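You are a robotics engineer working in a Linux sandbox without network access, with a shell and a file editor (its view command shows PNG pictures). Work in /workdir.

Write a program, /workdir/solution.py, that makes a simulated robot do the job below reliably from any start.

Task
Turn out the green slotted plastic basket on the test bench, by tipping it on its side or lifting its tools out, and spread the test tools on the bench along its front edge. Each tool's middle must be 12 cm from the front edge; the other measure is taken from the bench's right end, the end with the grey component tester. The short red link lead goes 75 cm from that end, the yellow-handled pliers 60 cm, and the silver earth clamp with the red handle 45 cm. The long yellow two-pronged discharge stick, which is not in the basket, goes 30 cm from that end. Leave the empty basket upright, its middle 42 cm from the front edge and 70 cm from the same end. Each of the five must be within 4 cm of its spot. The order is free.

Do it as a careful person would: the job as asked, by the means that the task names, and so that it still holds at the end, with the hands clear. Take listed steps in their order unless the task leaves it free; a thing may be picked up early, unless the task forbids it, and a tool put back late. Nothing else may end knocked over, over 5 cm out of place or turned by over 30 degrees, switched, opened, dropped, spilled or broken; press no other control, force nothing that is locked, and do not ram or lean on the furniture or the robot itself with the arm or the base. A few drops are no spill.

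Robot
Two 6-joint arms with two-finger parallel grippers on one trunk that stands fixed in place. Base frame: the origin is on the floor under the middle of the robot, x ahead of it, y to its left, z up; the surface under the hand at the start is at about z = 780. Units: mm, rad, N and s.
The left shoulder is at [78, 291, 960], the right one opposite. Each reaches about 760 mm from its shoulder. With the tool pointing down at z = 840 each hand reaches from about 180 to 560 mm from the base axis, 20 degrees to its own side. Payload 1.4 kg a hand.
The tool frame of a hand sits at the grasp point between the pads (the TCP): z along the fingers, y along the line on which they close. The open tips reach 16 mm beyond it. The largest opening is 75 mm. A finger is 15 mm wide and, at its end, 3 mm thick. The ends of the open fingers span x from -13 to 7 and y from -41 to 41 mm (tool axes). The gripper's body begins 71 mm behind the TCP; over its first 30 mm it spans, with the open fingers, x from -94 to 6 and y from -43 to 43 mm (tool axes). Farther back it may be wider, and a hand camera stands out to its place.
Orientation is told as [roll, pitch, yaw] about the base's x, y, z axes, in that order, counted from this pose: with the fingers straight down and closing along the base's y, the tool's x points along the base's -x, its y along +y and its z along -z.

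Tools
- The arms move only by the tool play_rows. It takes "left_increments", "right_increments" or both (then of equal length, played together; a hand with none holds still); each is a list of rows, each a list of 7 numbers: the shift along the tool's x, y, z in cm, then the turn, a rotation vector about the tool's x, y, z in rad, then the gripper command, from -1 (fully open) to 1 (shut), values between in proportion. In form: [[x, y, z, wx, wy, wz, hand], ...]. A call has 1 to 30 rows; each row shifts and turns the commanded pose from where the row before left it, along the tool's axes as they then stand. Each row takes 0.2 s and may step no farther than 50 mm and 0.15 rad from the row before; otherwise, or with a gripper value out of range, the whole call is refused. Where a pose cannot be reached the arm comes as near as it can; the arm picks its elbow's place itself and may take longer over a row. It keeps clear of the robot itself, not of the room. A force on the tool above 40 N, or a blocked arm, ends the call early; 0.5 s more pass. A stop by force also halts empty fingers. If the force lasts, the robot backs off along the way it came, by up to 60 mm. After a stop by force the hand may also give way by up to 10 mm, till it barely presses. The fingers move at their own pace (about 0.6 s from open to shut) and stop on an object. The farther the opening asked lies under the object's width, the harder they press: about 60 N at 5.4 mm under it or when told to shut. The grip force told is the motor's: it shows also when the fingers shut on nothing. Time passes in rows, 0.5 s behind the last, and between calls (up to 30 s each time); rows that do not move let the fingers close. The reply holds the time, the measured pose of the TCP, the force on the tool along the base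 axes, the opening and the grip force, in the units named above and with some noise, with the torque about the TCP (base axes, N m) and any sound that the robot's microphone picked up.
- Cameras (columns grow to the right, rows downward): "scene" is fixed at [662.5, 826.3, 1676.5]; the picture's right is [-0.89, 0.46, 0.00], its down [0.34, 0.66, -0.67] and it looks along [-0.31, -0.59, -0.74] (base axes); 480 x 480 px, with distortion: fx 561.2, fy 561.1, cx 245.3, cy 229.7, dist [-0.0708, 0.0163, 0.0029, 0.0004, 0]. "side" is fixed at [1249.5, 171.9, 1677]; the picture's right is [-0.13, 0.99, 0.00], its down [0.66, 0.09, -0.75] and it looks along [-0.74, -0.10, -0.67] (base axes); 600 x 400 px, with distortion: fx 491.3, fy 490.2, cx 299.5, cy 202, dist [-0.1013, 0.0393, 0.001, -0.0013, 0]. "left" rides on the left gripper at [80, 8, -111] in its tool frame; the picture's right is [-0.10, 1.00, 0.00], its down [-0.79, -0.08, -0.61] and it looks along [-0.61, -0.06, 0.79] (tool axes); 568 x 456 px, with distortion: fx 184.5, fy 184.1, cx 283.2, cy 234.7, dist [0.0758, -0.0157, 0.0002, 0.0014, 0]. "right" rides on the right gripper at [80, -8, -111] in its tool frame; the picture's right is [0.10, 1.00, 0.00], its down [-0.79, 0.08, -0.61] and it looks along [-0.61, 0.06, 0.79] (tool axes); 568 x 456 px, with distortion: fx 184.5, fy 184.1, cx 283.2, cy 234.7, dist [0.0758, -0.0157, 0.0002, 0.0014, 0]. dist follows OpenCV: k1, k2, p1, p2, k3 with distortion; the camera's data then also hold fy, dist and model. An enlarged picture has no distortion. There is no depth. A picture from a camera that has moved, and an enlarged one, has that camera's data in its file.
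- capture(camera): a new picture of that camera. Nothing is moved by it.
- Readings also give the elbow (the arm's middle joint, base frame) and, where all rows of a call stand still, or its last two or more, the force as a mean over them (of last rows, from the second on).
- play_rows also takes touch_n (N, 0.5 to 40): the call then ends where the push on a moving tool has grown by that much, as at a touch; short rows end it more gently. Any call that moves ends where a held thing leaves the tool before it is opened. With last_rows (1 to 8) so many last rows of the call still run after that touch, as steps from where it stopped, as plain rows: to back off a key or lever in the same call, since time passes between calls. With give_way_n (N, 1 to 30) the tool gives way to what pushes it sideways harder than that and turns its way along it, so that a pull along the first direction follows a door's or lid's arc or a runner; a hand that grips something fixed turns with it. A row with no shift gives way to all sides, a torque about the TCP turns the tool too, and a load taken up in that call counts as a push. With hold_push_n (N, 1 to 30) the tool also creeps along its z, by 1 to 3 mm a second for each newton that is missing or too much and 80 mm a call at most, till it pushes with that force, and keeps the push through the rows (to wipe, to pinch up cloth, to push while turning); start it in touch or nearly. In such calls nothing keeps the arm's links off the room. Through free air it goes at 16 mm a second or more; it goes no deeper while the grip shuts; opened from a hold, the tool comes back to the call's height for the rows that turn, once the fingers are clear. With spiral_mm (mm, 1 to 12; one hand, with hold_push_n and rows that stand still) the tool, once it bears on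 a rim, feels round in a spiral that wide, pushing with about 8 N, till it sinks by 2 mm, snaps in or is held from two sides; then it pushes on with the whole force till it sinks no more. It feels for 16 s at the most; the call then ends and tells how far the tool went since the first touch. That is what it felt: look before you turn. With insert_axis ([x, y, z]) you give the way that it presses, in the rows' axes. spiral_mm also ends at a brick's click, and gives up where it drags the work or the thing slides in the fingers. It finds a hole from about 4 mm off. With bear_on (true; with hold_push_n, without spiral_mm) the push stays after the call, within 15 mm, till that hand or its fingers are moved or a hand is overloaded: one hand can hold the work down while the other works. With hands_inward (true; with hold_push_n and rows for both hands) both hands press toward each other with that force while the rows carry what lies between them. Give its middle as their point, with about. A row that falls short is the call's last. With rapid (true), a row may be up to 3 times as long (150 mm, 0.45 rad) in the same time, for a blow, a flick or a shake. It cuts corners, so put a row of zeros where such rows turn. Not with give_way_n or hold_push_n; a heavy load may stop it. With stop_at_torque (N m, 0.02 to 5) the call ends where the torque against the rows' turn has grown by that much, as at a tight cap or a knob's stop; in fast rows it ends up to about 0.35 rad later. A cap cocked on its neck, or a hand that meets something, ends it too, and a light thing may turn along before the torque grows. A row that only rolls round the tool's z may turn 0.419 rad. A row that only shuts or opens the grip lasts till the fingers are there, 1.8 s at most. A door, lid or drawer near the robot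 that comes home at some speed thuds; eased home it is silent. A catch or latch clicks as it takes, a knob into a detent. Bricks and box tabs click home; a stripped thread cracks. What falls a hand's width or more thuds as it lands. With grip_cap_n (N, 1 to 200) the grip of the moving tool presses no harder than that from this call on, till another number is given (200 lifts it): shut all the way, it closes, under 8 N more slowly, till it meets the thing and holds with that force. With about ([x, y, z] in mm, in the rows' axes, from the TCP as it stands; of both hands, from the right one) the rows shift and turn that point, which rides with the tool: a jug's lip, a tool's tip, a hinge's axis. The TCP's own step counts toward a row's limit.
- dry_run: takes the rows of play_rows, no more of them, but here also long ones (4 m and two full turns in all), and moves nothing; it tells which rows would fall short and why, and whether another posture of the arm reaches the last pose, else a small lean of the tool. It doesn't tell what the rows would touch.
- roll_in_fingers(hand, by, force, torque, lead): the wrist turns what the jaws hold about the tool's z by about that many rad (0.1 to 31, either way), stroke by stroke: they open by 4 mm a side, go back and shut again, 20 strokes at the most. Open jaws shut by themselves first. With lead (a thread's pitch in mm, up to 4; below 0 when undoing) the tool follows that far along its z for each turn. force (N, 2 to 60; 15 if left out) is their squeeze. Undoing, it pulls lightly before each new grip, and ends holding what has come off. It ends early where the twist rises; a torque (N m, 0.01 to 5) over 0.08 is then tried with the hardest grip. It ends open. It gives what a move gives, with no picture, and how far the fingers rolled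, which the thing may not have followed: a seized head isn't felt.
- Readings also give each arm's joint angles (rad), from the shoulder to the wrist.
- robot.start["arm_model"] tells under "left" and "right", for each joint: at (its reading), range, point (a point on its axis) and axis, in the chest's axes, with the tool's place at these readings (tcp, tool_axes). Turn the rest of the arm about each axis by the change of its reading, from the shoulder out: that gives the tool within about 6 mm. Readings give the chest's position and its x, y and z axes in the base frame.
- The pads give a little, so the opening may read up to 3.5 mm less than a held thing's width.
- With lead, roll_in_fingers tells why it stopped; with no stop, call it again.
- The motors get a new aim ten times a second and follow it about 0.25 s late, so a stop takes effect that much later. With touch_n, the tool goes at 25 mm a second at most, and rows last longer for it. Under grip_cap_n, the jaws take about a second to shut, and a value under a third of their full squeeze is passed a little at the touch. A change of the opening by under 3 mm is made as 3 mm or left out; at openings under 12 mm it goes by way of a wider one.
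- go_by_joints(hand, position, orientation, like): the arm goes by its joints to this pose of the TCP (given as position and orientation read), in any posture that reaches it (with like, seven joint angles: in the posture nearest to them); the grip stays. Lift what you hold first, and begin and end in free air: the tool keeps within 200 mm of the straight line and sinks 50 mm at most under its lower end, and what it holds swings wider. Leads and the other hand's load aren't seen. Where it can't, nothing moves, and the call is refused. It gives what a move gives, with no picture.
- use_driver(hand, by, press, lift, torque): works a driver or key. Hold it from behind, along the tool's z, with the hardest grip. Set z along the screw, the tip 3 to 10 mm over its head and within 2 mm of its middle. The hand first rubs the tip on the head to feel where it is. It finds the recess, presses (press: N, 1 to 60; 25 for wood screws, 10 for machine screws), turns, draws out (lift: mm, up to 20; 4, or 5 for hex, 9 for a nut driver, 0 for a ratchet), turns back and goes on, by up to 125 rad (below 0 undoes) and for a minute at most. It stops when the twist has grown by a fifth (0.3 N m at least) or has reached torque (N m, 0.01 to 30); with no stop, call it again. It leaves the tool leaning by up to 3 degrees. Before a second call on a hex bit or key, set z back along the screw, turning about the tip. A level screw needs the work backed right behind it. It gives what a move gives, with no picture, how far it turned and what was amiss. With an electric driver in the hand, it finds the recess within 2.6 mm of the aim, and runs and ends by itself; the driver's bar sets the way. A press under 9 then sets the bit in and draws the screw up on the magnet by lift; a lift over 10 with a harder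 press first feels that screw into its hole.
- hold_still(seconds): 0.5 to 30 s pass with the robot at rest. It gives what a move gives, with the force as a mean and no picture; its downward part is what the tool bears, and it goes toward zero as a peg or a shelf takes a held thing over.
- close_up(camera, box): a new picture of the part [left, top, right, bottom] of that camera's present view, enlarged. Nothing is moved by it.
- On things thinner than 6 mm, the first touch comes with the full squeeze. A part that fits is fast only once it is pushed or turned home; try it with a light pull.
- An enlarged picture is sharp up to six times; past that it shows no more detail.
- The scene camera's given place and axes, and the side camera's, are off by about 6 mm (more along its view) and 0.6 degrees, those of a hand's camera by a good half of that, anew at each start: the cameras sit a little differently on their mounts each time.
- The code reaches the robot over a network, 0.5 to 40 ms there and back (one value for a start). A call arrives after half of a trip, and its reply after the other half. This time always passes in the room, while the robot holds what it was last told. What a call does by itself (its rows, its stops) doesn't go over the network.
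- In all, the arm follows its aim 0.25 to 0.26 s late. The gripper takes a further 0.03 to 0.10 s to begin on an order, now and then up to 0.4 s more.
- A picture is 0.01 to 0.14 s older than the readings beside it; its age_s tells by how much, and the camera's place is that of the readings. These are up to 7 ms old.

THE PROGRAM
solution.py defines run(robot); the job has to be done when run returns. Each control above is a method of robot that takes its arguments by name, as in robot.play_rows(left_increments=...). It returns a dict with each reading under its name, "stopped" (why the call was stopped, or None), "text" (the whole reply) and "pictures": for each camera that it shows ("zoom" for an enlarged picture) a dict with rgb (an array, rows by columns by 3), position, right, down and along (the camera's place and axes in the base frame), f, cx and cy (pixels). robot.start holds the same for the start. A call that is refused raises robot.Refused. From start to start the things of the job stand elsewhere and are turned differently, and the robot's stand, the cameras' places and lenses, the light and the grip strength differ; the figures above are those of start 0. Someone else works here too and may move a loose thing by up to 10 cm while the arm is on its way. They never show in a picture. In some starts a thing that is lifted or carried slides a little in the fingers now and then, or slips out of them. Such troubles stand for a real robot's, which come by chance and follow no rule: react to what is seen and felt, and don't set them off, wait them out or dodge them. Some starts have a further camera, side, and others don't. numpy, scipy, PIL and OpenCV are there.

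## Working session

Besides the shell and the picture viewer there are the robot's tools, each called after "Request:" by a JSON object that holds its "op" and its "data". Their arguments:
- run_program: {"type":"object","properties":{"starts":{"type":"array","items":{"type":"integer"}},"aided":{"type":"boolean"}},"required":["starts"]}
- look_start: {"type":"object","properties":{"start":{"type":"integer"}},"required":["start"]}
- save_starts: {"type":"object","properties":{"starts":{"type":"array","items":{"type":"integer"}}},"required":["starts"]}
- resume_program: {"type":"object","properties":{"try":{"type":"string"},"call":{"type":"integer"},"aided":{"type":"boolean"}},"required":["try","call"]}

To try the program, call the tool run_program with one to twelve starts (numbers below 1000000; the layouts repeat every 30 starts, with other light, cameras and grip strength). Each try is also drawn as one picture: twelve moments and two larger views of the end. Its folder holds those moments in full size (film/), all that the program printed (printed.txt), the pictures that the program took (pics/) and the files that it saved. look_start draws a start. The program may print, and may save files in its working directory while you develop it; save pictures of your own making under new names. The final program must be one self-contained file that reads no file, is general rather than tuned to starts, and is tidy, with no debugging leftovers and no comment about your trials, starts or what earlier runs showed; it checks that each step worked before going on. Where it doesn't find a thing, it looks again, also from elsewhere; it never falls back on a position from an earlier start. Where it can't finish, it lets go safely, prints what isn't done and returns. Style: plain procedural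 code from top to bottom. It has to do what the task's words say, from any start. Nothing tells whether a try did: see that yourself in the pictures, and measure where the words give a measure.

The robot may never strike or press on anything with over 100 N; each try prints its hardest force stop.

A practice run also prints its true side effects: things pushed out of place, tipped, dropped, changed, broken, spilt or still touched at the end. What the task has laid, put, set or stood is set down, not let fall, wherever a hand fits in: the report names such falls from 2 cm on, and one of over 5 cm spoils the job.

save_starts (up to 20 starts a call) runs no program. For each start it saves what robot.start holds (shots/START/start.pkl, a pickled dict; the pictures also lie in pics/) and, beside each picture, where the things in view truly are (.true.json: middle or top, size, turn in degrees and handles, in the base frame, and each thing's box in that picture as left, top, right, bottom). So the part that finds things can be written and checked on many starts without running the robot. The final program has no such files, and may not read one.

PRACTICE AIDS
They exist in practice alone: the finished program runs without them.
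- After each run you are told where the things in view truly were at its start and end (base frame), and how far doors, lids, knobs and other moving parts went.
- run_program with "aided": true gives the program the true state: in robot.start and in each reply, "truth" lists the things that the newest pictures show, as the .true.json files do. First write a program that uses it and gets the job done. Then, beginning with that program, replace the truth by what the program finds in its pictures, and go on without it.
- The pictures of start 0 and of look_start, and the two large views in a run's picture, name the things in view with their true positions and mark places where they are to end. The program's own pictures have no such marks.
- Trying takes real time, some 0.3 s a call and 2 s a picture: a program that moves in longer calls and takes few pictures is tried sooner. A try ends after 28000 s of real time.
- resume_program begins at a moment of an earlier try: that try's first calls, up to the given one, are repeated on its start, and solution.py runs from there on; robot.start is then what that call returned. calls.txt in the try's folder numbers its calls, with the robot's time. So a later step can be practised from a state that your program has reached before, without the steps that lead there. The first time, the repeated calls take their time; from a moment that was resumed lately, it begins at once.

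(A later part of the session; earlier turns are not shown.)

```bash
cd /workdir; cat > tools_common.py <<'E'
import pickle,json,glob,numpy as np,cv2
def load(s): return pickle.load(open(f'shots/{s}/start.pkl','rb'))
def truth(s):
    T={}
    for f in sorted(glob.glob(f'shots/{s}/pics/*.true.json')):
        for t in json.load(open(f))['things']:
            k=t['name']
            if k=='fuse': k='fuse%s'%str(t['centre'])
            T.setdefault(k,t)
    return T
E
python3 -c "
from tools_common import *
for s in range(20):
    T=truth(s); d=load(s)
    print('---',s,list(d['pictures']),d['left_position'],d['right_position'],d['chest position'], d['pictures']['scene']['position'], d['pictures']['scene']['rgb'].shape,d['pictures']['left']['rgb'].shape,d['pictures']['left']['f'])
    for k,t in T.items():
        print('   ',k[:22].ljust(22),t.get('centre',t.get('top')),t.get('size'),t.get('yaw'),t.get('tilt'),t.get('foot_top_z'),t.get('handles',''))
"
```

```text
--- 0 ['scene', 'right', 'left', 'side'] [291.2, 162.0, 997.0] [262.5, -74.8, 996.2] [0.0, -0.1, 960.1] [ 662.5  826.3 1676.5] (480, 480, 3) (456, 568, 3) 184.5
    link lead              [503.0, 119.0, 814.0] [122.0, 16.0, 16.0] -2.0 15 [794.0, 835.0] 
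    test bench front strip [330.0, 60.0, 780.0] [1080.0, 220.0] -90.0 None None 
    pliers                 [512.0, 117.0, 791.0] [173.0, 40.0, 16.0] -90.0 1 [781.0, 800.0] [[520.0, 157.0, 790.0]]
    earth clamp            [460.0, 118.0, 794.0] [150.0, 28.0, 22.0] -90.0 0 [783.0, 805.0] 
    discharge stick        [466.0, -221.0, 792.0] [200.0, 24.0, 24.0] -94.0 0 [780.0, 804.0] 
    mesh basket            [500.0, 118.0, 810.0] [200.0, 140.0, 60.0] -90.0 0 [780.0, 840.0] 
    test bench             [620.0, 0.0, 780.0] [900.0, 320.0] -90.0 None None 
    earth clamp jaw        [460.0, 118.0, 809.0] None None None None [[460.0, 68.0, 820.0]]
    fuse[590.0, -102.0, 78 [590.0, -102.0, 787.0] [51.0, 14.0, 15.0] -80.0 0 [780.0, 795.0] 
    fuse[585.0, -182.0, 78 [585.0, -182.0, 787.0] [51.0, 14.0, 15.0] -98.0 0 [780.0, 795.0] 
    relay                  [600.0, -282.0, 791.0] [32.0, 27.0, 22.0] -90.0 0 [780.0, 802.0] 
--- 1 ['scene', 'right', 'left', 'side'] [210.1, 515.4, 994.6] [268.0, -54.8, 996.8] [-0.1, 0.0, 959.8] [ 921.6  605.1 1789.7] (480, 480, 3) (456, 568, 3) 184.5
    link lead              [553.0, 266.0, 814.0] [122.0, 16.0, 16.0] -2.0 15 [793.0, 834.0] 
    test bench front strip [380.0, 60.0, 780.0] [1080.0, 220.0] -90.0 None None 
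    pliers                 [562.0, 264.0, 791.0] [173.0, 40.0, 16.0] -90.0 1 [781.0, 800.0] [[570.0, 304.0, 790.0]]
    earth clamp            [510.0, 265.0, 794.0] [150.0, 28.0, 22.0] -90.0 0 [783.0, 805.0] 
    discharge stick        [509.0, 39.0, 792.0] [200.0, 24.0, 24.0] 175.0 0 [780.0, 804.0] 
    mesh basket            [550.0, 265.0, 810.0] [200.0, 140.0, 60.0] -90.0 0 [780.0, 840.0] 
    test bench             [670.0, 0.0, 780.0] [900.0, 320.0] -90.0 None None 
    terminal block         [340.0, 650.0, 792.0] [70.0, 30.0, 24.0] -65.0 0 [780.0, 804.0] 
    test probe             [355.0, 824.0, 787.0] [112.0, 13.0, 14.0] -85.0 0 [780.0, 793.0] 
    fuse[635.0, -35.0, 787 [635.0, -35.0, 787.0] [51.0, 14.0, 15.0] -98.0 0 [780.0, 795.0] 
    earth clamp jaw        [510.0, 265.0, 809.0] None None None None [[510.0, 215.0, 820.0]]
    fuse[640.0, 45.0, 787. [640.0, 45.0, 787.0] [51.0, 14.0, 15.0] -80.0 0 [780.0, 795.0] 
    relay                  [650.0, -135.0, 791.0] [32.0, 27.0, 22.0] -90.0 0 [780.0, 802.0] 
    scope probe            [518.0, 744.0, 787.0] [112.0, 13.0, 14.0] -82.0 0 [780.0, 793.0] 
--- 2 ['scene', 'right', 'left', 'side'] [317.1, 237.4, 996.0] [269.7, -32.1, 996.9] [0.0, -0.0, 959.9] [1065.3  203.8 1820. ] (480, 480, 3) (456, 568, 3) 184.5
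    link lead              [503.0, 221.0, 814.0] [122.0, 16.0, 16.0] -2.0 15 [794.0, 835.0] 
    test bench front strip [330.0, 10.0, 780.0] [1080.0, 220.0] -90.0 None None 
    pliers                 [512.0, 219.0, 791.0] [173.0, 40.0, 16.0] -90.0 1 [781.0, 800.0] [[520.0, 259.0, 790.0]]
    earth clamp            [460.0, 220.0, 794.0] [150.0, 28.0, 22.0] -90.0 0 [783.0, 805.0] 
    discharge stick        [479.0, 12.0, 792.0] [200.0, 24.0, 24.0] -60.0 0 [780.0, 804.0] 
    mesh basket            [500.0, 220.0, 810.0] [200.0, 140.0, 60.0] -90.0 0 [780.0, 840.0] 
    test bench             [620.0, -50.0, 780.0] [900.0, 320.0] -90.0 None None 
    earth clamp jaw        [460.0, 220.0, 809.0] None None None None [[460.0, 170.0, 820.0]]
    fuse[585.0, -80.0, 787 [585.0, -80.0, 787.0] [51.0, 14.0, 15.0] -98.0 0 [780.0, 795.0] 
    fuse[590.0, 0.0, 787.0 [590.0, 0.0, 787.0] [51.0, 14.0, 15.0] -80.0 0 [780.0, 795.0] 
    relay                  [600.0, -180.0, 791.0] [32.0, 27.0, 22.0] -90.0 0 [780.0, 802.0] 
    terminal block         [290.0, 600.0, 792.0] [70.0, 30.0, 24.0] -65.0 0 [780.0, 804.0] 
    bridge rectifier       [660.0, -120.0, 790.0] [30.0, 30.0, 21.0] -80.0 0 [780.0, 801.0] 
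    transistor module      [670.0, -20.0, 794.0] [94.0, 34.0, 28.0] -90.0 0 [780.0, 808.0] 
--- 3 ['scene', 'right', 'left', 'side'] [332.1, 216.2, 996.3] [268.4, -50.5, 1018.9] [-0.0, 0.0, 960.0] [1187.5 -348.  2076. ] (480, 480, 3) (456, 568, 3) 184.5
    link lead              [484.0, 151.0, 814.0] [122.0, 16.0, 16.0] -2.0 15 [794.0, 835.0] 
    test bench front strip [280.0, 60.0, 780.0] [1080.0, 220.0] -90.0 None None 
    pliers                 [493.0, 149.0, 791.0] [173.0, 40.0, 16.0] -90.0 1 [781.0, 800.0] [[501.0, 189.0, 790.0]]
    earth clamp            [441.0, 150.0, 794.0] [150.0, 28.0, 22.0] -90.0 0 [783.0, 805.0] 
    discharge stick        [417.0, -87.0, 792.0] [200.0, 24.0, 24.0] -102.0 0 [780.0, 804.0] 
    mesh basket            [481.0, 150.0, 810.0] [200.0, 140.0, 60.0] -90.0 0 [780.0, 840.0] 
    test bench             [570.0, 0.0, 780.0] [900.0, 320.0] -90.0 None None 
    earth clamp jaw        [441.0, 150.0, 809.0] None None None None [[441.0, 100.0, 820.0]]
    fuse[571.0, -70.0, 787 [571.0, -70.0, 787.0] [51.0, 14.0, 15.0] -80.0 0 [780.0, 795.0] 
    fuse[566.0, -150.0, 78 [566.0, -150.0, 787.0] [51.0, 14.0, 15.0] -98.0 0 [780.0, 795.0] 
    relay                  [581.0, -250.0, 791.0] [32.0, 27.0, 22.0] -90.0 0 [780.0, 802.0] 
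    transistor module      [651.0, -90.0, 794.0] [94.0, 34.0, 28.0] -90.0 0 [780.0, 808.0] 
--- 4 ['scene', 'right', 'left', 'side'] [300.5, 257.4, 996.4] [269.9, -34.7, 997.2] [0.2, -0.0, 960.0] [  741.  -1173.6  1703.7] (480, 480, 3) (456, 568, 3) 184.5
    link lead              [503.0, 225.0, 814.0] [122.0, 16.0, 16.0] -2.0 15 [794.0, 835.0] 
    test bench front strip [330.0, 10.0, 780.0] [1080.0, 220.0] -90.0 None None 
    pliers                 [512.0, 223.0, 791.0] [173.0, 40.0, 16.0] -90.0 1 [781.0, 800.0] [[520.0, 263.0, 790.0]]
    earth clamp            [460.0, 224.0, 794.0] [150.0, 28.0, 22.0] -90.0 0 [783.0, 805.0] 
    discharge stick        [496.0, -85.0, 792.0] [200.0, 24.0, 24.0] -73.0 0 [780.0, 804.0] 
    mesh basket            [500.0, 224.0, 810.0] [200.0, 140.0, 60.0] -90.0 0 [780.0, 840.0] 
    test bench             [620.0, -50.0, 780.0] [900.0, 320.0] -90.0 None None 
    earth clamp jaw        [460.0, 224.0, 809.0] None None None None [[460.0, 174.0, 820.0]]
    fuse[585.0, -76.0, 787 [585.0, -76.0, 787.0] [51.0, 14.0, 15.0] -98.0 0 [780.0, 795.0] 
    fuse[590.0, 4.0, 787.0 [590.0, 4.0, 787.0] [51.0, 14.0, 15.0] -80.0 0 [780.0, 795.0] 
    terminal block         [290.0, 600.0, 792.0] [70.0, 30.0, 24.0] -65.0 0 [780.0, 804.0] 
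    relay                  [600.0, -176.0, 791.0] [32.0, 27.0, 22.0] -90.0 0 [780.0, 802.0] 
    bridge rectifier       [660.0, -116.0, 790.0] [30.0, 30.0, 21.0] -80.0 0 [780.0, 801.0] 
    transistor module      [670.0, -16.0, 794.0] [94.0, 34.0, 28.0] -90.0 0 [780.0, 808.0] 
--- 5 ['scene', 'right', 'left', 'side'] [313.7, 239.5, 996.1] [260.2, -86.0, 996.7] [-0.0, -0.1, 959.8] [1069.6  -93.8 1789. ] (480, 480, 3) (456, 568, 3) 184.5
    link lead              [453.0, 129.0, 814.0] [122.0, 16.0, 16.0] -2.0 15 [794.0, 835.0] 
    test bench front strip [280.0, 60.0, 780.0] [1080.0, 220.0] -90.0 None None 
    pliers                 [462.0, 127.0, 791.0] [173.0, 40.0, 16.0] -90.0 1 [781.0, 800.0] [[470.0, 167.0, 790.0]]
    earth clamp            [410.0, 128.0, 794.0] [150.0, 28.0, 22.0] -90.0 0 [783.0, 805.0] 
    discharge stick        [417.0, -213.0, 792.0] [200.0, 24.0, 24.0] -93.0 0 [780.0, 804.0] 
    mesh basket            [450.0, 128.0, 810.0] [200.0, 140.0, 60.0] -90.0 0 [780.0, 840.0] 
    test bench             [570.0, 0.0, 780.0] [900.0, 320.0] -90.0 None None 
    earth clamp jaw        [410.0, 128.0, 809.0] None None None None [[410.0, 78.0, 820.0]]
    fuse[540.0, -92.0, 787 [540.0, -92.0, 787.0] [51.0, 14.0, 15.0] -80.0 0 [780.0, 795.0] 
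    fuse[535.0, -172.0, 78 [535.0, -172.0, 787.0] [51.0, 14.0, 15.0] -98.0 0 [780.0, 795.0] 
    relay                  [550.0, -272.0, 791.0] [32.0, 27.0, 22.0] -90.0 0 [780.0, 802.0] 
    transistor module      [620.0, -112.0, 794.0] [94.0, 34.0, 28.0] -90.0 0 [780.0, 808.0] 
    bridge rectifier       [610.0, -212.0, 790.0] [30.0, 30.0, 21.0] -80.0 0 [780.0, 801.0] 
--- 6 ['scene', 'right', 'left', 'side'] [232.8, 494.3, 994.5] [259.2, -84.6, 995.9] [0.0, 0.1, 959.8] [ 942.  -524.7 1781.6] (480, 480, 3) (456, 568, 3) 184.5
    link lead              [553.0, 233.0, 814.0] [122.0, 16.0, 16.0] -2.0 15 [794.0, 835.0] 
    test bench front strip [380.0, 10.0, 780.0] [1080.0, 220.0] -90.0 None None 
    pliers                 [562.0, 231.0, 791.0] [173.0, 40.0, 16.0] -90.0 1 [781.0, 800.0] [[570.0, 271.0, 790.0]]
    earth clamp            [510.0, 232.0, 794.0] [150.0, 28.0, 22.0] -90.0 0 [783.0, 805.0] 
    discharge stick        [554.0, -193.0, 792.0] [200.0, 24.0, 24.0] -78.0 0 [780.0, 804.0] 
    mesh basket            [550.0, 232.0, 810.0] [200.0, 140.0, 60.0] -90.0 0 [780.0, 840.0] 
    test bench             [670.0, -50.0, 780.0] [900.0, 320.0] -90.0 None None 
    terminal block         [340.0, 600.0, 792.0] [70.0, 30.0, 24.0] -65.0 0 [780.0, 804.0] 
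    test probe             [355.0, 774.0, 787.0] [112.0, 13.0, 14.0] -85.0 0 [780.0, 793.0] 
    scope probe            [518.0, 694.0, 787.0] [112.0, 13.0, 14.0] -82.0 0 [780.0, 793.0] 
    earth clamp jaw        [510.0, 232.0, 809.0] None None None None [[510.0, 182.0, 820.0]]
    fuse[635.0, -68.0, 787 [635.0, -68.0, 787.0] [51.0, 14.0, 15.0] -98.0 0 [780.0, 795.0] 
    fuse[640.0, 12.0, 787. [640.0, 12.0, 787.0] [51.0, 14.0, 15.0] -80.0 0 [780.0, 795.0] 
--- 7 ['scene', 'right', 'left', 'side'] [225.8, 498.6, 1030.9] [261.4, -81.4, 1020.2] [-0.0, -0.1, 960.0] [ 104.9  577.7 1811.4] (480, 480, 3) (456, 568, 3) 184.5
    link lead              [503.0, 222.0, 814.0] [122.0, 16.0, 16.0] -2.0 15 [794.0, 835.0] 
    test bench front strip [330.0, 10.0, 780.0] [1080.0, 220.0] -90.0 None None 
    pliers                 [512.0, 220.0, 791.0] [173.0, 40.0, 16.0] -90.0 1 [781.0, 800.0] [[520.0, 260.0, 790.0]]
    earth clamp            [460.0, 221.0, 794.0] [150.0, 28.0, 22.0] -90.0 0 [783.0, 805.0] 
    discharge stick        [440.0, -83.0, 792.0] [200.0, 24.0, 24.0] -146.0 0 [780.0, 804.0] 
    mesh basket            [500.0, 221.0, 810.0] [200.0, 140.0, 60.0] -90.0 0 [780.0, 840.0] 
    test bench             [620.0, -50.0, 780.0] [900.0, 320.0] -90.0 None None 
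    terminal block         [290.0, 600.0, 792.0] [70.0, 30.0, 24.0] -65.0 0 [780.0, 804.0] 
    test probe             [305.0, 774.0, 787.0] [112.0, 13.0, 14.0] -85.0 0 [780.0, 793.0] 
    fuse[585.0, -79.0, 787 [585.0, -79.0, 787.0] [51.0, 14.0, 15.0] -98.0 0 [780.0, 795.0] 
    scope probe            [468.0, 694.0, 787.0] [112.0, 13.0, 14.0] -82.0 0 [780.0, 793.0] 
    fuse[590.0, 1.0, 787.0 [590.0, 1.0, 787.0] [51.0, 14.0, 15.0] -80.0 0 [780.0, 795.0] 
    relay                  [600.0, -179.0, 791.0] [32.0, 27.0, 22.0] -90.0 0 [780.0, 802.0] 
    earth clamp jaw        [460.0, 221.0, 809.0] None None None None [[460.0, 171.0, 820.0]]
--- 8 ['scene', 'right', 'left', 'side'] [271.4, 286.2, 995.6] [269.8, -34.7, 997.1] [0.0, -0.1, 959.9] [1173.   -56.5 1733.6] (480, 480, 3) (456, 568, 3) 184.5
    link lead              [465.0, 201.0, 814.0] [122.0, 16.0, 16.0] -2.0 15 [794.0, 835.0] 
    test bench front strip [330.0, 110.0, 780.0] [1080.0, 220.0] -90.0 None None 
    pliers                 [474.0, 199.0, 791.0] [173.0, 40.0, 16.0] -90.0 1 [781.0, 800.0] [[482.0, 239.0, 790.0]]
    earth clamp            [422.0, 200.0, 794.0] [150.0, 28.0, 22.0] -90.0 0 [783.0, 805.0] 
    discharge stick        [485.0, 43.0, 792.0] [200.0, 24.0, 24.0] -1.0 0 [780.0, 804.0] 
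    mesh basket            [462.0, 200.0, 810.0] [200.0, 140.0, 60.0] -90.0 0 [780.0, 840.0] 
    test bench             [620.0, 50.0, 780.0] [900.0, 320.0] -90.0 None None 
    earth clamp jaw        [422.0, 200.0, 809.0] None None None None [[422.0, 150.0, 820.0]]
    fuse[552.0, -20.0, 787 [552.0, -20.0, 787.0] [51.0, 14.0, 15.0] -80.0 0 [780.0, 795.0] 
    fuse[547.0, -100.0, 78 [547.0, -100.0, 787.0] [51.0, 14.0, 15.0] -98.0 0 [780.0, 795.0] 
    relay                  [562.0, -200.0, 791.0] [32.0, 27.0, 22.0] -90.0 0 [780.0, 802.0] 
    transistor module      [632.0, -40.0, 794.0] [94.0, 34.0, 28.0] -90.0 0 [780.0, 808.0] 
    bridge rectifier       [622.0, -140.0, 790.0] [30.0, 30.0, 21.0] -80.0 0 [780.0, 801.0] 
--- 9 ['scene', 'right', 'left', 'side'] [315.4, 238.4, 996.1] [269.0, -44.1, 996.4] [0.1, -0.0, 960.3] [1097.9 -531.2 1625.8] (480, 480, 3) (456, 568, 3) 184.5
    link lead              [503.0, 220.0, 814.0] [122.0, 16.0, 16.0] -2.0 15 [794.0, 835.0] 
    test bench front strip [330.0, 10.0, 780.0] [1080.0, 220.0] -90.0 None None 
    pliers                 [512.0, 218.0, 791.0] [173.0, 40.0, 16.0] -90.0 1 [781.0, 800.0] [[520.0, 258.0, 790.0]]
    earth clamp            [460.0, 219.0, 794.0] [150.0, 28.0, 22.0] -90.0 0 [783.0, 805.0] 
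    discharge stick        [445.0, -107.0, 792.0] [200.0, 24.0, 24.0] -138.0 0 [780.0, 804.0] 
    mesh basket            [500.0, 219.0, 810.0] [200.0, 140.0, 60.0] -90.0 0 [780.0, 840.0] 
    test bench             [620.0, -50.0, 780.0] [900.0, 320.0] -90.0 None None 
    earth clamp jaw        [460.0, 219.0, 809.0] None None None None [[460.0, 169.0, 820.0]]
    fuse[585.0, -81.0, 787 [585.0, -81.0, 787.0] [51.0, 14.0, 15.0] -98.0 0 [780.0, 795.0] 
    fuse[590.0, -1.0, 787. [590.0, -1.0, 787.0] [51.0, 14.0, 15.0] -80.0 0 [780.0, 795.0] 
    relay                  [600.0, -181.0, 791.0] [32.0, 27.0, 22.0] -90.0 0 [780.0, 802.0] 
    terminal block         [290.0, 600.0, 792.0] [70.0, 30.0, 24.0] -65.0 0 [780.0, 804.0] 
    bridge rectifier       [660.0, -121.0, 790.0] [30.0, 30.0, 21.0] -80.0 0 [780.0, 801.0] 
    transistor module      [670.0, -21.0, 794.0] [94.0, 34.0, 28.0] -90.0 0 [780.0, 808.0] 
--- 10 ['scene', 'right', 'left', 'side'] [289.0, 169.5, 996.5] [260.6, -81.9, 995.9] [0.1, 0.1, 960.0] [ 799.2  931.7 1512.4] (480, 480, 3) (456, 568, 3) 184.5
    link lead              [524.0, 151.0, 814.0] [122.0, 16.0, 16.0] -2.0 15 [794.0, 835.0] 
    test bench front strip [380.0, 60.0, 780.0] [1080.0, 220.0] -90.0 None None 
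    pliers                 [533.0, 149.0, 791.0] [173.0, 40.0, 16.0] -90.0 1 [781.0, 800.0] [[541.0, 189.0, 790.0]]
    earth clamp            [481.0, 150.0, 794.0] [150.0, 28.0, 22.0] -90.0 0 [783.0, 805.0] 
    discharge stick        [535.0, -131.0, 792.0] [200.0, 24.0, 24.0] -73.0 0 [780.0, 804.0] 
    mesh basket            [521.0, 150.0, 810.0] [200.0, 140.0, 60.0] -90.0 0 [780.0, 840.0] 
    test bench             [670.0, 0.0, 780.0] [900.0, 320.0] -90.0 None None 
    earth clamp jaw        [481.0, 150.0, 809.0] None None None None [[481.0, 100.0, 820.0]]
    fuse[611.0, -70.0, 787 [611.0, -70.0, 787.0] [51.0, 14.0, 15.0] -80.0 0 [780.0, 795.0] 
    fuse[606.0, -150.0, 78 [606.0, -150.0, 787.0] [51.0, 14.0, 15.0] -98.0 0 [780.0, 795.0] 
--- 11 ['scene', 'right', 'left', 'side'] [303.0, 254.3, 996.2] [268.8, -40.6, 996.8] [0.0, -0.1, 960.1] [1097.9  -41.4 1809.4] (480, 480, 3) (456, 568, 3) 184.5
    link lead              [503.0, 279.0, 814.0] [122.0, 16.0, 16.0] -2.0 15 [793.0, 834.0] 
    test bench front strip [330.0, 60.0, 780.0] [1080.0, 220.0] -90.0 None None 
    pliers                 [512.0, 277.0, 791.0] [173.0, 40.0, 16.0] -90.0 1 [781.0, 800.0] [[520.0, 317.0, 790.0]]
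    earth clamp            [460.0, 278.0, 794.0] [150.0, 28.0, 22.0] -90.0 0 [783.0, 805.0] 
    discharge stick        [659.0, 251.0, 792.0] [200.0, 24.0, 24.0] 53.0 0 [780.0, 804.0] 
    mesh basket            [500.0, 278.0, 810.0] [200.0, 140.0, 60.0] -90.0 0 [780.0, 840.0] 
    test bench             [620.0, 0.0, 780.0] [900.0, 320.0] -90.0 None None 
    earth clamp jaw        [460.0, 278.0, 809.0] None None None None [[460.0, 228.0, 820.0]]
    fuse[585.0, -22.0, 787 [585.0, -22.0, 787.0] [51.0, 14.0, 15.0] -98.0 0 [780.0, 795.0] 
    fuse[590.0, 58.0, 787. [590.0, 58.0, 787.0] [51.0, 14.0, 15.0] -80.0 0 [780.0, 795.0] 
    relay                  [600.0, -122.0, 791.0] [32.0, 27.0, 22.0] -90.0 0 [780.0, 802.0] 
    bridge rectifier       [660.0, -62.0, 790.0] [30.0, 30.0, 21.0] -80.0 0 [780.0, 801.0] 
    terminal block         [290.0, 650.0, 792.0] [70.0, 30.0, 24.0] -65.0 0 [780.0, 804.0] 
--- 12 ['scene', 'right', 'left', 'side'] [295.9, 262.2, 996.2] [269.4, -38.4, 998.3] [0.1, -0.1, 960.0] [ 951.  -606.  1601.8] (480, 480, 3) (456, 568, 3) 184.5
    link lead              [453.0, 279.0, 814.0] [122.0, 16.0, 16.0] -2.0 15 [793.0, 834.0] 
    test bench front strip [280.0, 60.0, 780.0] [1080.0, 220.0] -90.0 None None 
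    pliers                 [462.0, 277.0, 791.0] [173.0, 40.0, 16.0] -90.0 1 [781.0, 800.0] [[470.0, 317.0, 790.0]]
    earth clamp            [410.0, 278.0, 794.0] [150.0, 28.0, 22.0] -90.0 0 [783.0, 805.0] 
    discharge stick        [415.0, -78.0, 792.0] [200.0, 24.0, 24.0] -96.0 0 [780.0, 804.0] 
    mesh basket            [450.0, 278.0, 810.0] [200.0, 140.0, 60.0] -90.0 0 [780.0, 840.0] 
    test bench             [570.0, 0.0, 780.0] [900.0, 320.0] -90.0 None None 
    earth clamp jaw        [410.0, 278.0, 809.0] None None None None [[410.0, 228.0, 820.0]]
    fuse[535.0, -22.0, 787 [535.0, -22.0, 787.0] [51.0, 14.0, 15.0] -98.0 0 [780.0, 795.0] 
    relay                  [550.0, -122.0, 791.0] [32.0, 27.0, 22.0] -90.0 0 [780.0, 802.0] 
    fuse[540.0, 58.0, 787. [540.0, 58.0, 787.0] [51.0, 14.0, 15.0] -80.0 0 [780.0, 795.0] 
    bridge rectifier       [610.0, -62.0, 790.0] [30.0, 30.0, 21.0] -80.0 0 [780.0, 801.0] 
    transistor module      [620.0, 38.0, 794.0] [94.0, 34.0, 28.0] -90.0 0 [780.0, 808.0] 
    terminal block         [240.0, 650.0, 792.0] [70.0, 30.0, 24.0] -65.0 0 [780.0, 804.0] 
--- 13 ['scene', 'right', 'left', 'side'] [305.3, 131.7, 996.8] [246.0, -120.0, 1031.6] [-0.1, 0.3, 959.8] [1158.2   65.5 1751. ] (480, 480, 3) (456, 568, 3) 184.5
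    link lead              [453.0, 85.0, 814.0] [122.0, 16.0, 16.0] -2.0 15 [794.0, 835.0] 
    test bench front strip [280.0, 10.0, 780.0] [1080.0, 220.0] -90.0 None None 
    pliers                 [462.0, 83.0, 791.0] [173.0, 40.0, 16.0] -90.0 1 [781.0, 800.0] [[470.0, 123.0, 790.0]]
    earth clamp            [410.0, 84.0, 794.0] [150.0, 28.0, 22.0] -90.0 0 [783.0, 805.0] 
    discharge stick        [393.0, -237.0, 792.0] [200.0, 24.0, 24.0] -116.0 0 [780.0, 804.0] 
    mesh basket            [450.0, 84.0, 810.0] [200.0, 140.0, 60.0] -90.0 0 [780.0, 840.0] 
    test bench             [570.0, -50.0, 780.0] [900.0, 320.0] -90.0 None None 
    earth clamp jaw        [410.0, 84.0, 809.0] None None None None [[410.0, 34.0, 820.0]]
    fuse[540.0, -136.0, 78 [540.0, -136.0, 787.0] [51.0, 14.0, 15.0] -80.0 0 [780.0, 795.0] 
    fuse[535.0, -216.0, 78 [535.0, -216.0, 787.0] [51.0, 14.0, 15.0] -98.0 0 [780.0, 795.0] 
    relay                  [550.0, -316.0, 791.0] [32.0, 27.0, 22.0] -90.0 0 [780.0, 802.0] 
    transistor module      [620.0, -156.0, 794.0] [94.0, 34.0, 28.0] -90.0 0 [780.0, 808.0] 
--- 14 ['scene', 'right', 'left', 'side'] [280.5, 178.5, 995.4] [262.5, -74.0, 1025.1] [-0.1, -0.1, 960.1] [1126.8 -396.7 1662.3] (480, 480, 3) (456, 568, 3) 184.5
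    link lead              [546.0, 151.0, 814.0] [122.0, 16.0, 16.0] -2.0 15 [794.0, 835.0] 
    test bench front strip [330.0, 60.0, 780.0] [1080.0, 220.0] -90.0 None None 
    pliers                 [555.0, 149.0, 791.0] [173.0, 40.0, 16.0] -90.0 1 [781.0, 800.0] [[563.0, 189.0, 790.0]]
    earth clamp            [503.0, 150.0, 794.0] [150.0, 28.0, 22.0] -90.0 0 [783.0, 805.0] 
    discharge stick        [591.0, -184.0, 792.0] [200.0, 24.0, 24.0] -91.0 0 [780.0, 804.0] 
    mesh basket            [543.0, 150.0, 810.0] [200.0, 140.0, 60.0] -90.0 0 [780.0, 840.0] 
    test bench             [620.0, 0.0, 780.0] [900.0, 320.0] -90.0 None None 
    earth clamp jaw        [503.0, 150.0, 809.0] None None None None [[503.0, 100.0, 820.0]]
    fuse[633.0, -70.0, 787 [633.0, -70.0, 787.0] [51.0, 14.0, 15.0] -80.0 0 [780.0, 795.0] 
    fuse[628.0, -150.0, 78 [628.0, -150.0, 787.0] [51.0, 14.0, 15.0] -98.0 0 [780.0, 795.0] 
--- 15 ['scene', 'right', 'left', 'side'] [315.4, 238.9, 996.0] [265.1, -67.7, 996.1] [0.1, -0.2, 960.0] [1231.3  -56.3 1691.1] (480, 480, 3) (456, 568, 3) 184.5
    link lead              [555.0, 151.0, 814.0] [122.0, 16.0, 16.0] -2.0 15 [793.0, 834.0] 
    test bench front strip [330.0, 60.0, 780.0] [1080.0, 220.0] -90.0 None None 
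    pliers                 [564.0, 149.0, 791.0] [173.0, 40.0, 16.0] -90.0 1 [781.0, 800.0] [[572.0, 189.0, 790.0]]
    earth clamp            [512.0, 150.0, 794.0] [150.0, 28.0, 22.0] -90.0 0 [783.0, 805.0] 
    discharge stick        [503.0, -48.0, 792.0] [200.0, 24.0, 24.0] 162.0 0 [780.0, 804.0] 
    mesh basket            [552.0, 150.0, 810.0] [200.0, 140.0, 60.0] -90.0 0 [780.0, 840.0] 
    test bench             [620.0, 0.0, 780.0] [900.0, 320.0] -90.0 None None 
    earth clamp jaw        [512.0, 150.0, 809.0] None None None None [[512.0, 100.0, 820.0]]
    fuse[642.0, -70.0, 787 [642.0, -70.0, 787.0] [51.0, 14.0, 15.0] -80.0 0 [780.0, 795.0] 
    fuse[637.0, -150.0, 78 [637.0, -150.0, 787.0] [51.0, 14.0, 15.0] -98.0 0 [780.0, 795.0] 
--- 16 ['scene', 'right', 'left', 'side'] [297.4, 148.9, 996.7] [262.9, -74.2, 1026.7] [0.2, -0.1, 959.9] [ 841.6 -772.1 1549.6] (480, 480, 3) (456, 568, 3) 184.5
    link lead              [416.0, 101.0, 814.0] [122.0, 16.0, 16.0] -2.0 15 [793.0, 834.0] 
    test bench front strip [280.0, 10.0, 780.0] [1080.0, 220.0] -90.0 None None 
    pliers                 [425.0, 99.0, 791.0] [173.0, 40.0, 16.0] -90.0 1 [781.0, 800.0] [[433.0, 139.0, 790.0]]
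    earth clamp            [373.0, 100.0, 794.0] [150.0, 28.0, 22.0] -90.0 0 [783.0, 805.0] 
    discharge stick        [607.0, 9.0, 792.0] [200.0, 24.0, 24.0] 24.0 0 [780.0, 804.0] 
    mesh basket            [413.0, 100.0, 810.0] [200.0, 140.0, 60.0] -90.0 0 [780.0, 840.0] 
    test bench             [570.0, -50.0, 780.0] [900.0, 320.0] -90.0 None None 
    earth clamp jaw        [373.0, 100.0, 809.0] None None None None [[373.0, 50.0, 820.0]]
    fuse[503.0, -120.0, 78 [503.0, -120.0, 787.0] [51.0, 14.0, 15.0] -80.0 0 [780.0, 795.0] 
    fuse[498.0, -200.0, 78 [498.0, -200.0, 787.0] [51.0, 14.0, 15.0] -98.0 0 [780.0, 795.0] 
    transistor module      [583.0, -140.0, 794.0] [94.0, 34.0, 28.0] -90.0 0 [780.0, 808.0] 
    relay                  [513.0, -300.0, 791.0] [32.0, 27.0, 22.0] -90.0 0 [780.0, 802.0] 
    bridge rectifier       [573.0, -240.0, 790.0] [30.0, 30.0, 21.0] -80.0 0 [780.0, 801.0] 
--- 17 ['scene', 'right', 'left', 'side'] [306.2, 249.9, 996.0] [273.2, -0.4, 997.8] [0.0, 0.1, 960.0] [1018.7  255.2 1815.8] (480, 480, 3) (456, 568, 3) 184.5
    link lead              [453.0, 271.0, 814.0] [122.0, 16.0, 16.0] -2.0 15 [794.0, 835.0] 
    test bench front strip [280.0, 60.0, 780.0] [1080.0, 220.0] -90.0 None None 
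    pliers                 [462.0, 269.0, 791.0] [173.0, 40.0, 16.0] -90.0 1 [781.0, 800.0] [[470.0, 309.0, 790.0]]
    earth clamp            [410.0, 270.0, 794.0] [150.0, 28.0, 22.0] -90.0 0 [783.0, 805.0] 
    discharge stick        [445.0, 38.0, 792.0] [200.0, 24.0, 24.0] -82.0 0 [780.0, 804.0] 
    mesh basket            [450.0, 270.0, 810.0] [200.0, 140.0, 60.0] -90.0 0 [780.0, 840.0] 
    test bench             [570.0, 0.0, 780.0] [900.0, 320.0] -90.0 None None 
    earth clamp jaw        [410.0, 270.0, 809.0] None None None None [[410.0, 220.0, 820.0]]
    fuse[535.0, -30.0, 787 [535.0, -30.0, 787.0] [51.0, 14.0, 15.0] -98.0 0 [780.0, 795.0] 
    fuse[540.0, 50.0, 787. [540.0, 50.0, 787.0] [51.0, 14.0, 15.0] -80.0 0 [780.0, 795.0] 
    relay                  [550.0, -130.0, 791.0] [32.0, 27.0, 22.0] -90.0 0 [780.0, 802.0] 
    bridge rectifier       [610.0, -70.0, 790.0] [30.0, 30.0, 21.0] -80.0 0 [780.0, 801.0] 
    transistor module      [620.0, 30.0, 794.0] [94.0, 34.0, 28.0] -90.0 0 [780.0, 808.0] 
--- 18 ['scene', 'right', 'left', 'side'] [219.9, 504.5, 1029.5] [270.2, -30.0, 996.7] [-0.1, -0.0, 959.9] [1012.2  342.7 1814.4] (480, 480, 3) (456, 568, 3) 184.5
    link lead              [503.0, 234.0, 814.0] [122.0, 16.0, 16.0] -2.0 15 [794.0, 835.0] 
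    test bench front strip [330.0, 10.0, 780.0] [1080.0, 220.0] -90.0 None None 
    pliers                 [512.0, 232.0, 791.0] [173.0, 40.0, 16.0] -90.0 1 [781.0, 800.0] [[520.0, 272.0, 790.0]]
    earth clamp            [460.0, 233.0, 794.0] [150.0, 28.0, 22.0] -90.0 0 [783.0, 805.0] 
    discharge stick        [468.0, 3.0, 792.0] [200.0, 24.0, 24.0] -85.0 0 [780.0, 804.0] 
    mesh basket            [500.0, 233.0, 810.0] [200.0, 140.0, 60.0] -90.0 0 [780.0, 840.0] 
    test bench             [620.0, -50.0, 780.0] [900.0, 320.0] -90.0 None None 
    terminal block         [290.0, 600.0, 792.0] [70.0, 30.0, 24.0] -65.0 0 [780.0, 804.0] 
    earth clamp jaw        [460.0, 233.0, 809.0] None None None None [[460.0, 183.0, 820.0]]
    fuse[585.0, -67.0, 787 [585.0, -67.0, 787.0] [51.0, 14.0, 15.0] -98.0 0 [780.0, 795.0] 
    fuse[590.0, 13.0, 787. [590.0, 13.0, 787.0] [51.0, 14.0, 15.0] -80.0 0 [780.0, 795.0] 
    test probe             [305.0, 774.0, 787.0] [112.0, 13.0, 14.0] -85.0 0 [780.0, 793.0] 
    scope probe            [468.0, 694.0, 787.0] [112.0, 13.0, 14.0] -82.0 0 [780.0, 793.0] 
    relay                  [600.0, -167.0, 791.0] [32.0, 27.0, 22.0] -90.0 0 [780.0, 802.0] 
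    bridge rectifier       [660.0, -107.0, 790.0] [30.0, 30.0, 21.0] -80.0 0 [780.0, 801.0] 
--- 19 ['scene', 'right', 'left', 'side'] [285.0, 171.9, 996.1] [265.1, -61.8, 997.1] [0.1, -0.0, 959.9] [1013.8 -370.7 1768.6] (480, 480, 3) (456, 568, 3) 184.5
    link lead              [484.0, 151.0, 814.0] [122.0, 16.0, 16.0] -2.0 15 [794.0, 835.0] 
    test bench front strip [330.0, 60.0, 780.0] [1080.0, 220.0] -90.0 None None 
    pliers                 [493.0, 149.0, 791.0] [173.0, 40.0, 16.0] -90.0 1 [781.0, 800.0] [[501.0, 189.0, 790.0]]
    earth clamp            [441.0, 150.0, 794.0] [150.0, 28.0, 22.0] -90.0 0 [783.0, 805.0] 
    discharge stick        [459.0, -129.0, 792.0] [200.0, 24.0, 24.0] -113.0 0 [780.0, 804.0] 
    mesh basket            [481.0, 150.0, 810.0] [200.0, 140.0, 60.0] -90.0 0 [780.0, 840.0] 
    test bench             [620.0, 0.0, 780.0] [900.0, 320.0] -90.0 None None 
    earth clamp jaw        [441.0, 150.0, 809.0] None None None None [[441.0, 100.0, 820.0]]
    fuse[571.0, -70.0, 787 [571.0, -70.0, 787.0] [51.0, 14.0, 15.0] -80.0 0 [780.0, 795.0] 
    fuse[566.0, -150.0, 78 [566.0, -150.0, 787.0] [51.0, 14.0, 15.0] -98.0 0 [780.0, 795.0] 
    relay                  [581.0, -250.0, 791.0] [32.0, 27.0, 22.0] -90.0 0 [780.0, 802.0] 
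    transistor module      [651.0, -90.0, 794.0] [94.0, 34.0, 28.0] -90.0 0 [780.0, 808.0] 
    bridge rectifier       [641.0, -190.0, 790.0] [30.0, 30.0, 21.0] -80.0 0 [780.0, 801.0] 
```

```bash
cd /workdir; mkdir -p v; python3 -c "
from tools_common import *
for cam in ['scene','left','right']:
  for b in range(2):
    ims=[]
    for s in range(b*9,b*9+9):
        im=load(s)['pictures'][cam]['rgb'][:,:,::-1].copy()
        im=cv2.resize(im,(568,456)) if cam!='scene' else cv2.resize(im,(480,480))
        cv2.putText(im,str(s),(5,25),0,0.8,(0,255,255),2)
        ims.append(im)
    cv2.imwrite(f'v/{cam}{b}.png',np.vstack([np.hstack(ims[i*3:i*3+3]) for i in range(3)]))
"
```

```text
(no output)
```

View /workdir/v/scene0.png

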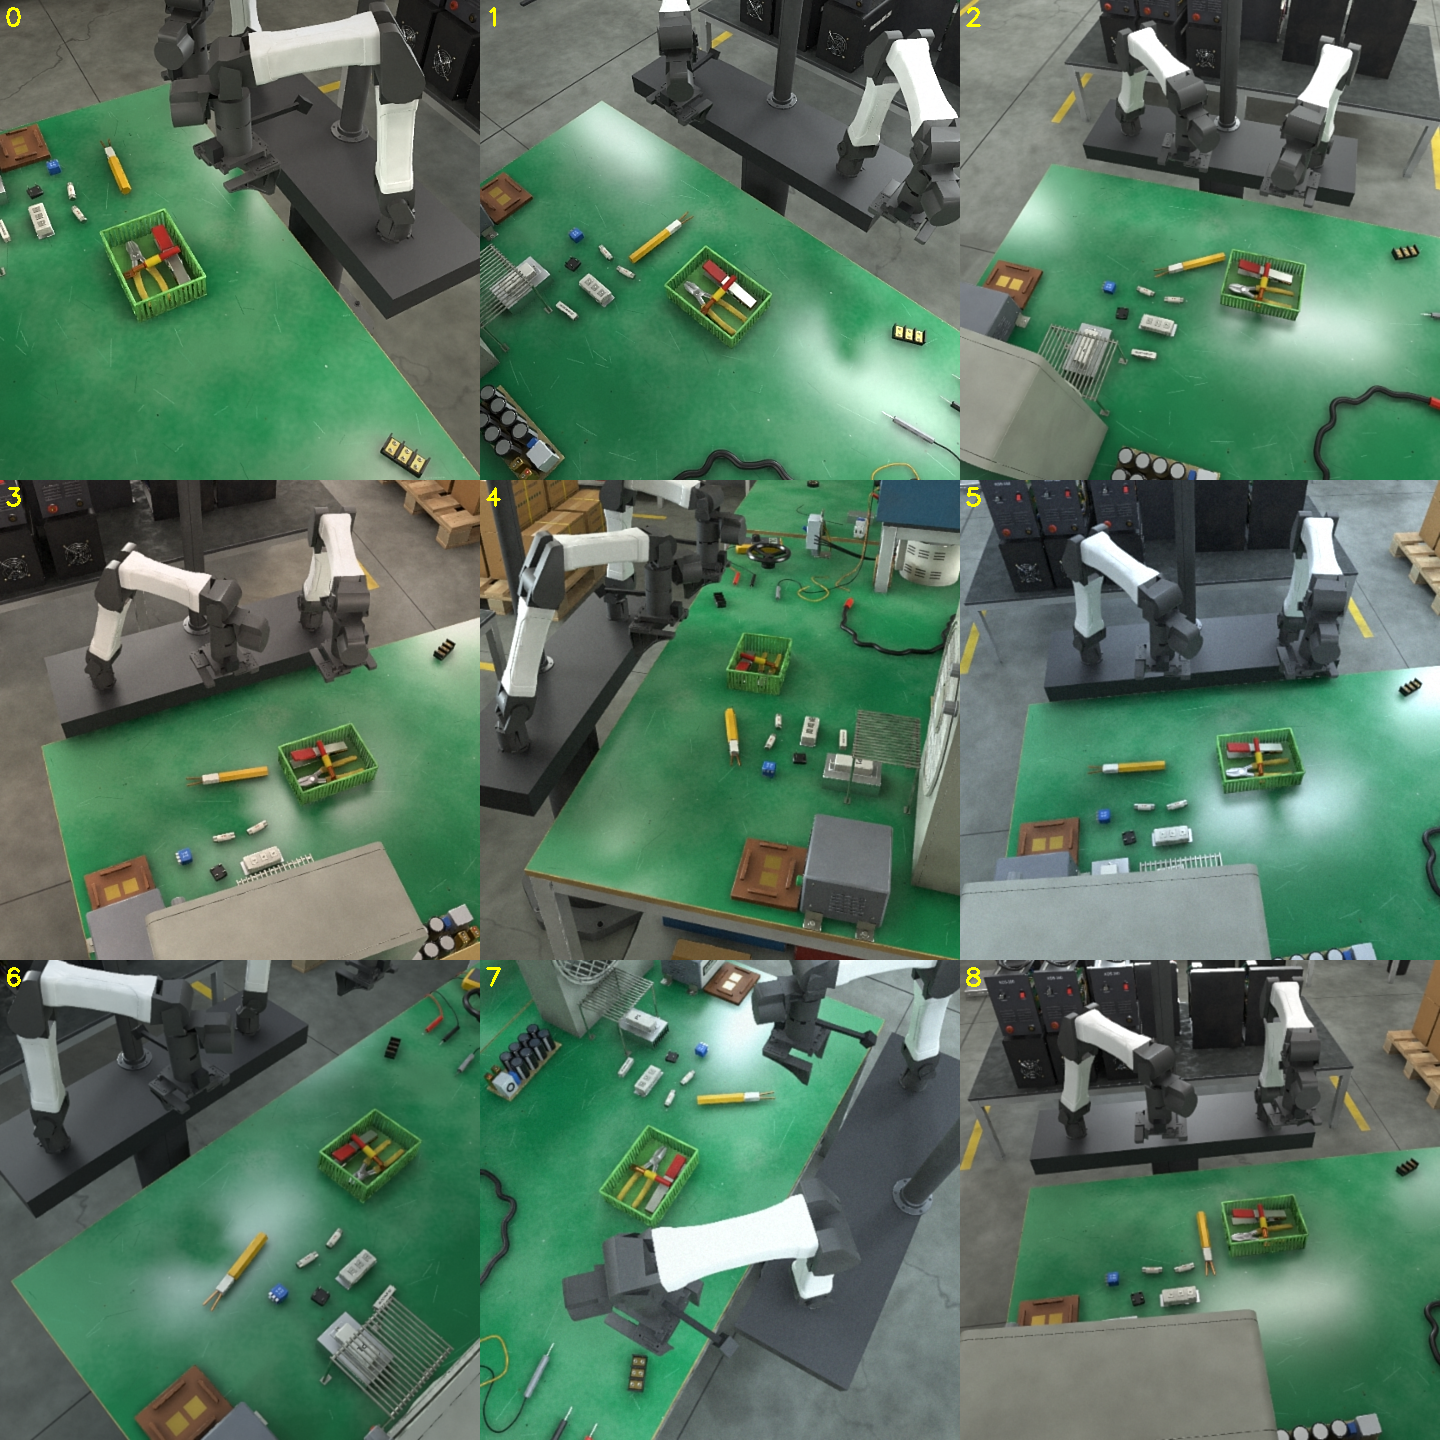

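View /workdir/v/right0.png

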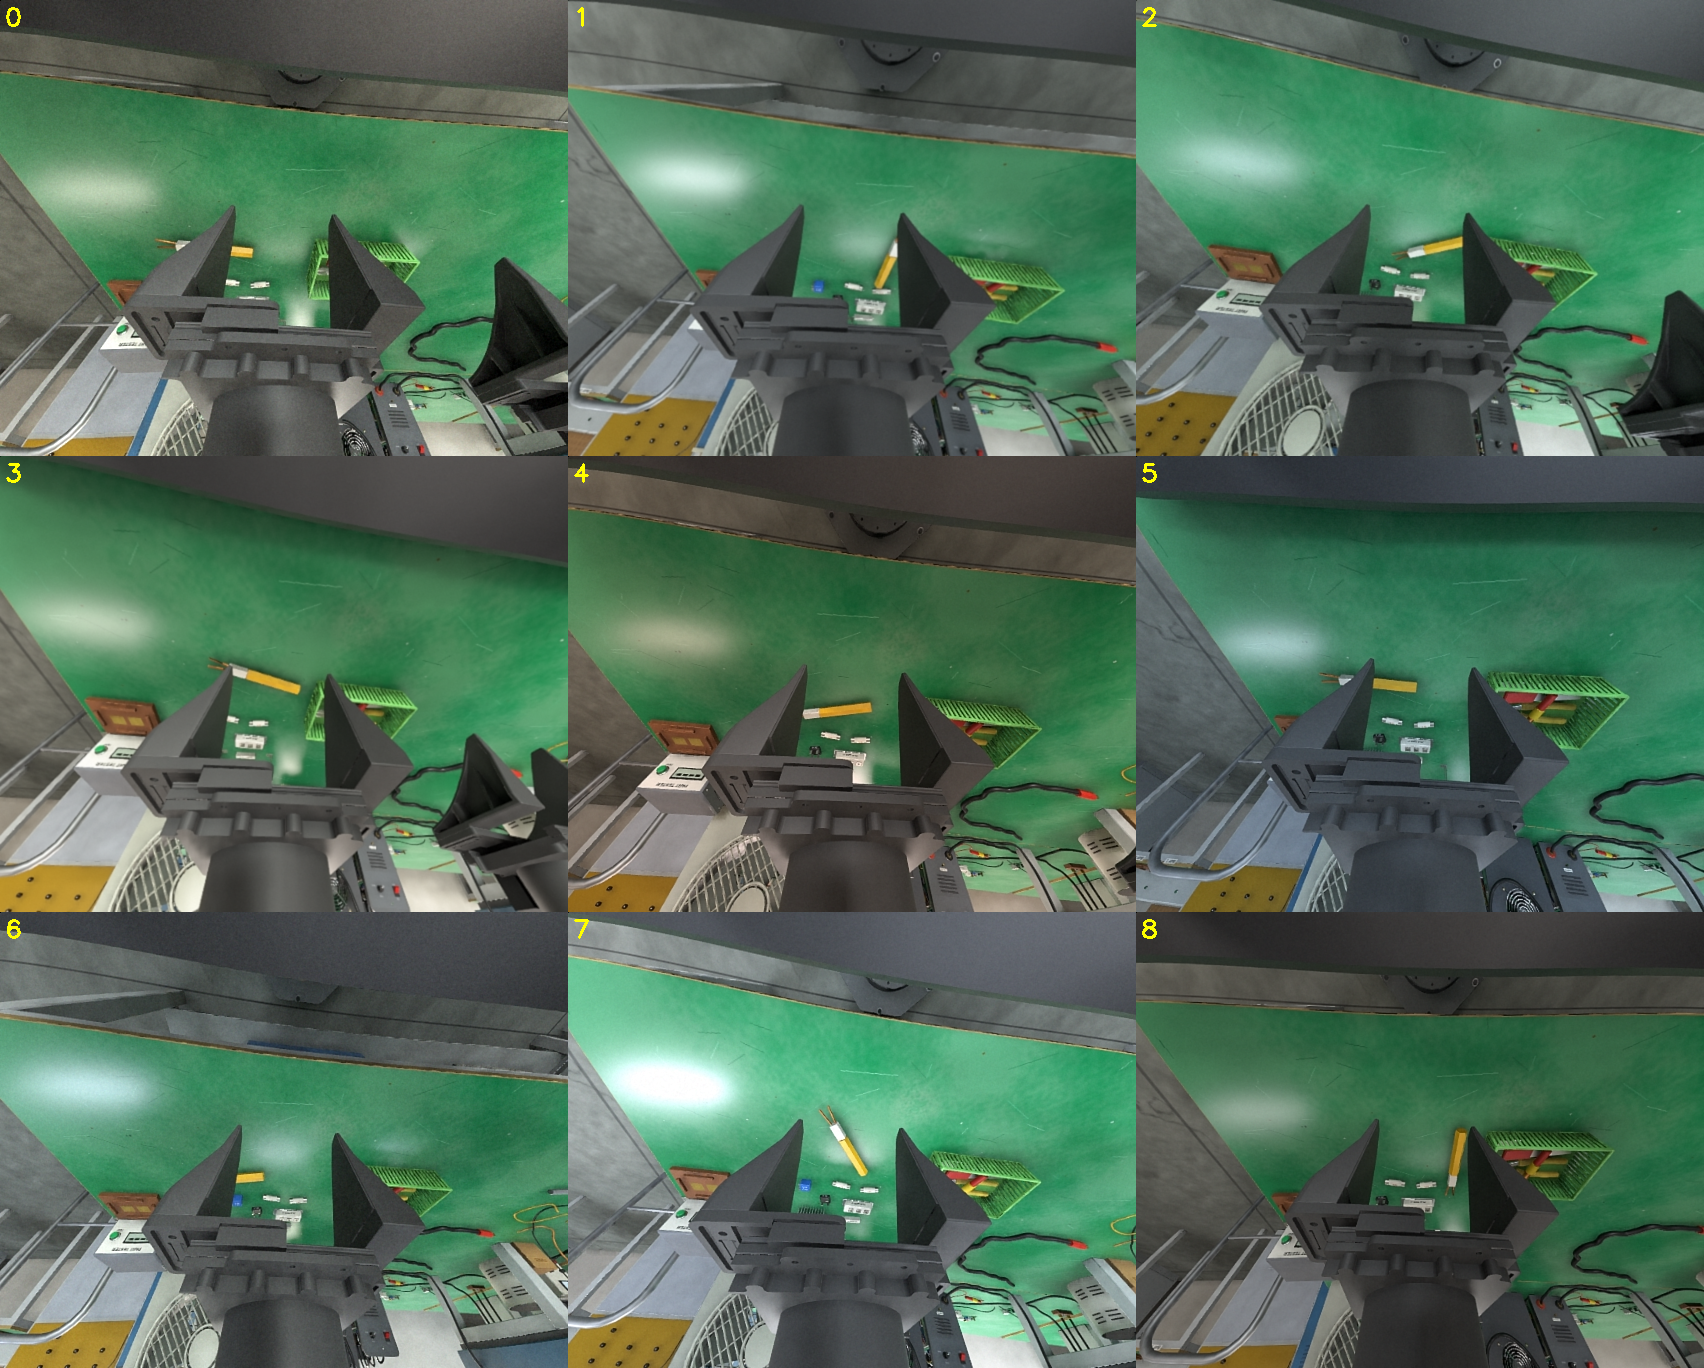

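```bash
cd /workdir; cat > solution.py <<'E'
import numpy as np, pickle, time
from scipy.spatial.transform import Rotation as Rot
R0=np.diag([-1.,1,-1])
def pose(r,h):
    return np.array(r[h+'_position'],float), Rot.from_euler('xyz',r[h+'_orientation']).as_matrix()@R0
def proj(c,P):
    import cv2
    R=np.array([c['right'],c['down'],c['along']]); q=(np.atleast_2d(P)-c['position'])@R.T
    K=np.array([[c['f'],0,c['cx']],[0,c.get('fy',c['f']),c['cy']],[0,0,1]])
    return cv2.projectPoints(q,np.zeros(3),np.zeros(3),K,np.array(c.get('dist',np.zeros(5)),float))[0][:,0]
def rows(p,R,p2,R2,g,step=30,astep=0.12):
    w=Rot.from_matrix(R.T@R2).as_rotvec()
    n=int(max(1,np.ceil(np.linalg.norm(p2-p)/step),np.ceil(np.linalg.norm(w)/astep)))
    out=[]
    for i in range(n):
        Ri=R@Rot.from_rotvec(w*i/n).as_matrix()
        out.append([*(Ri.T@(p2-p)/n/10),*(w/n),g])
    return [[float(x) for x in r] for r in out]
def run(robot):
    log=[]
    s=robot.start
    T={t['name']:t for t in s['truth']} if isinstance(s['truth'],list) else s['truth']
    print(type(s['truth']), str(s['truth'])[:600])
    for cam in ['scene','side']:
        for n in ['mesh basket','discharge stick']:
            u=proj(s['pictures'][cam],np.array(T[n]['centre'],float))[0]
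            t=time.time()
            r=robot.close_up(camera=cam,box=[int(u[0]-65),int(u[1]-65),int(u[0]+65),int(u[1]+65)])
            print(time.time()-t, r['text'], {k:(v if k!='rgb' else v.shape) for k,v in r['pictures']['zoom'].items()}, list(r))
            log.append(r)
    p,R=pose(s,'left')
    b=np.array(T['mesh basket']['centre'],float)
    for tgt,yaw,pit in [(b+[0,0,150],0,0),(b+[0,0,80],0,0),(b+[0,0,80],np.pi/2,0),(b+[0,0,80],-np.pi/2,0),(b+[0,0,80],0,0),(b+[-80,0,80],0,-0.6)]:
        R2=Rot.from_euler('xyz',[0,pit,yaw]).as_matrix()@R0
        rw=rows(p,R,tgt,R2,-1)
        print(robot.dry_run(left_increments=rw)['text'])
        t=time.time()
        r=robot.play_rows(left_increments=rw)
        print(time.time()-t,'target',tgt,yaw,pit,'\n',r['text'],list(r['pictures']))
        p,R=tgt,R2
        log.append(r)
        log.append(robot.capture(camera='left'))
        log.append(robot.close_up(camera='left',box=[184,100,384,300]))
        log.append(robot.capture(camera='side'))
    pickle.dump(log,open('log.pkl','wb'))
E
```

```text
(no output)
```

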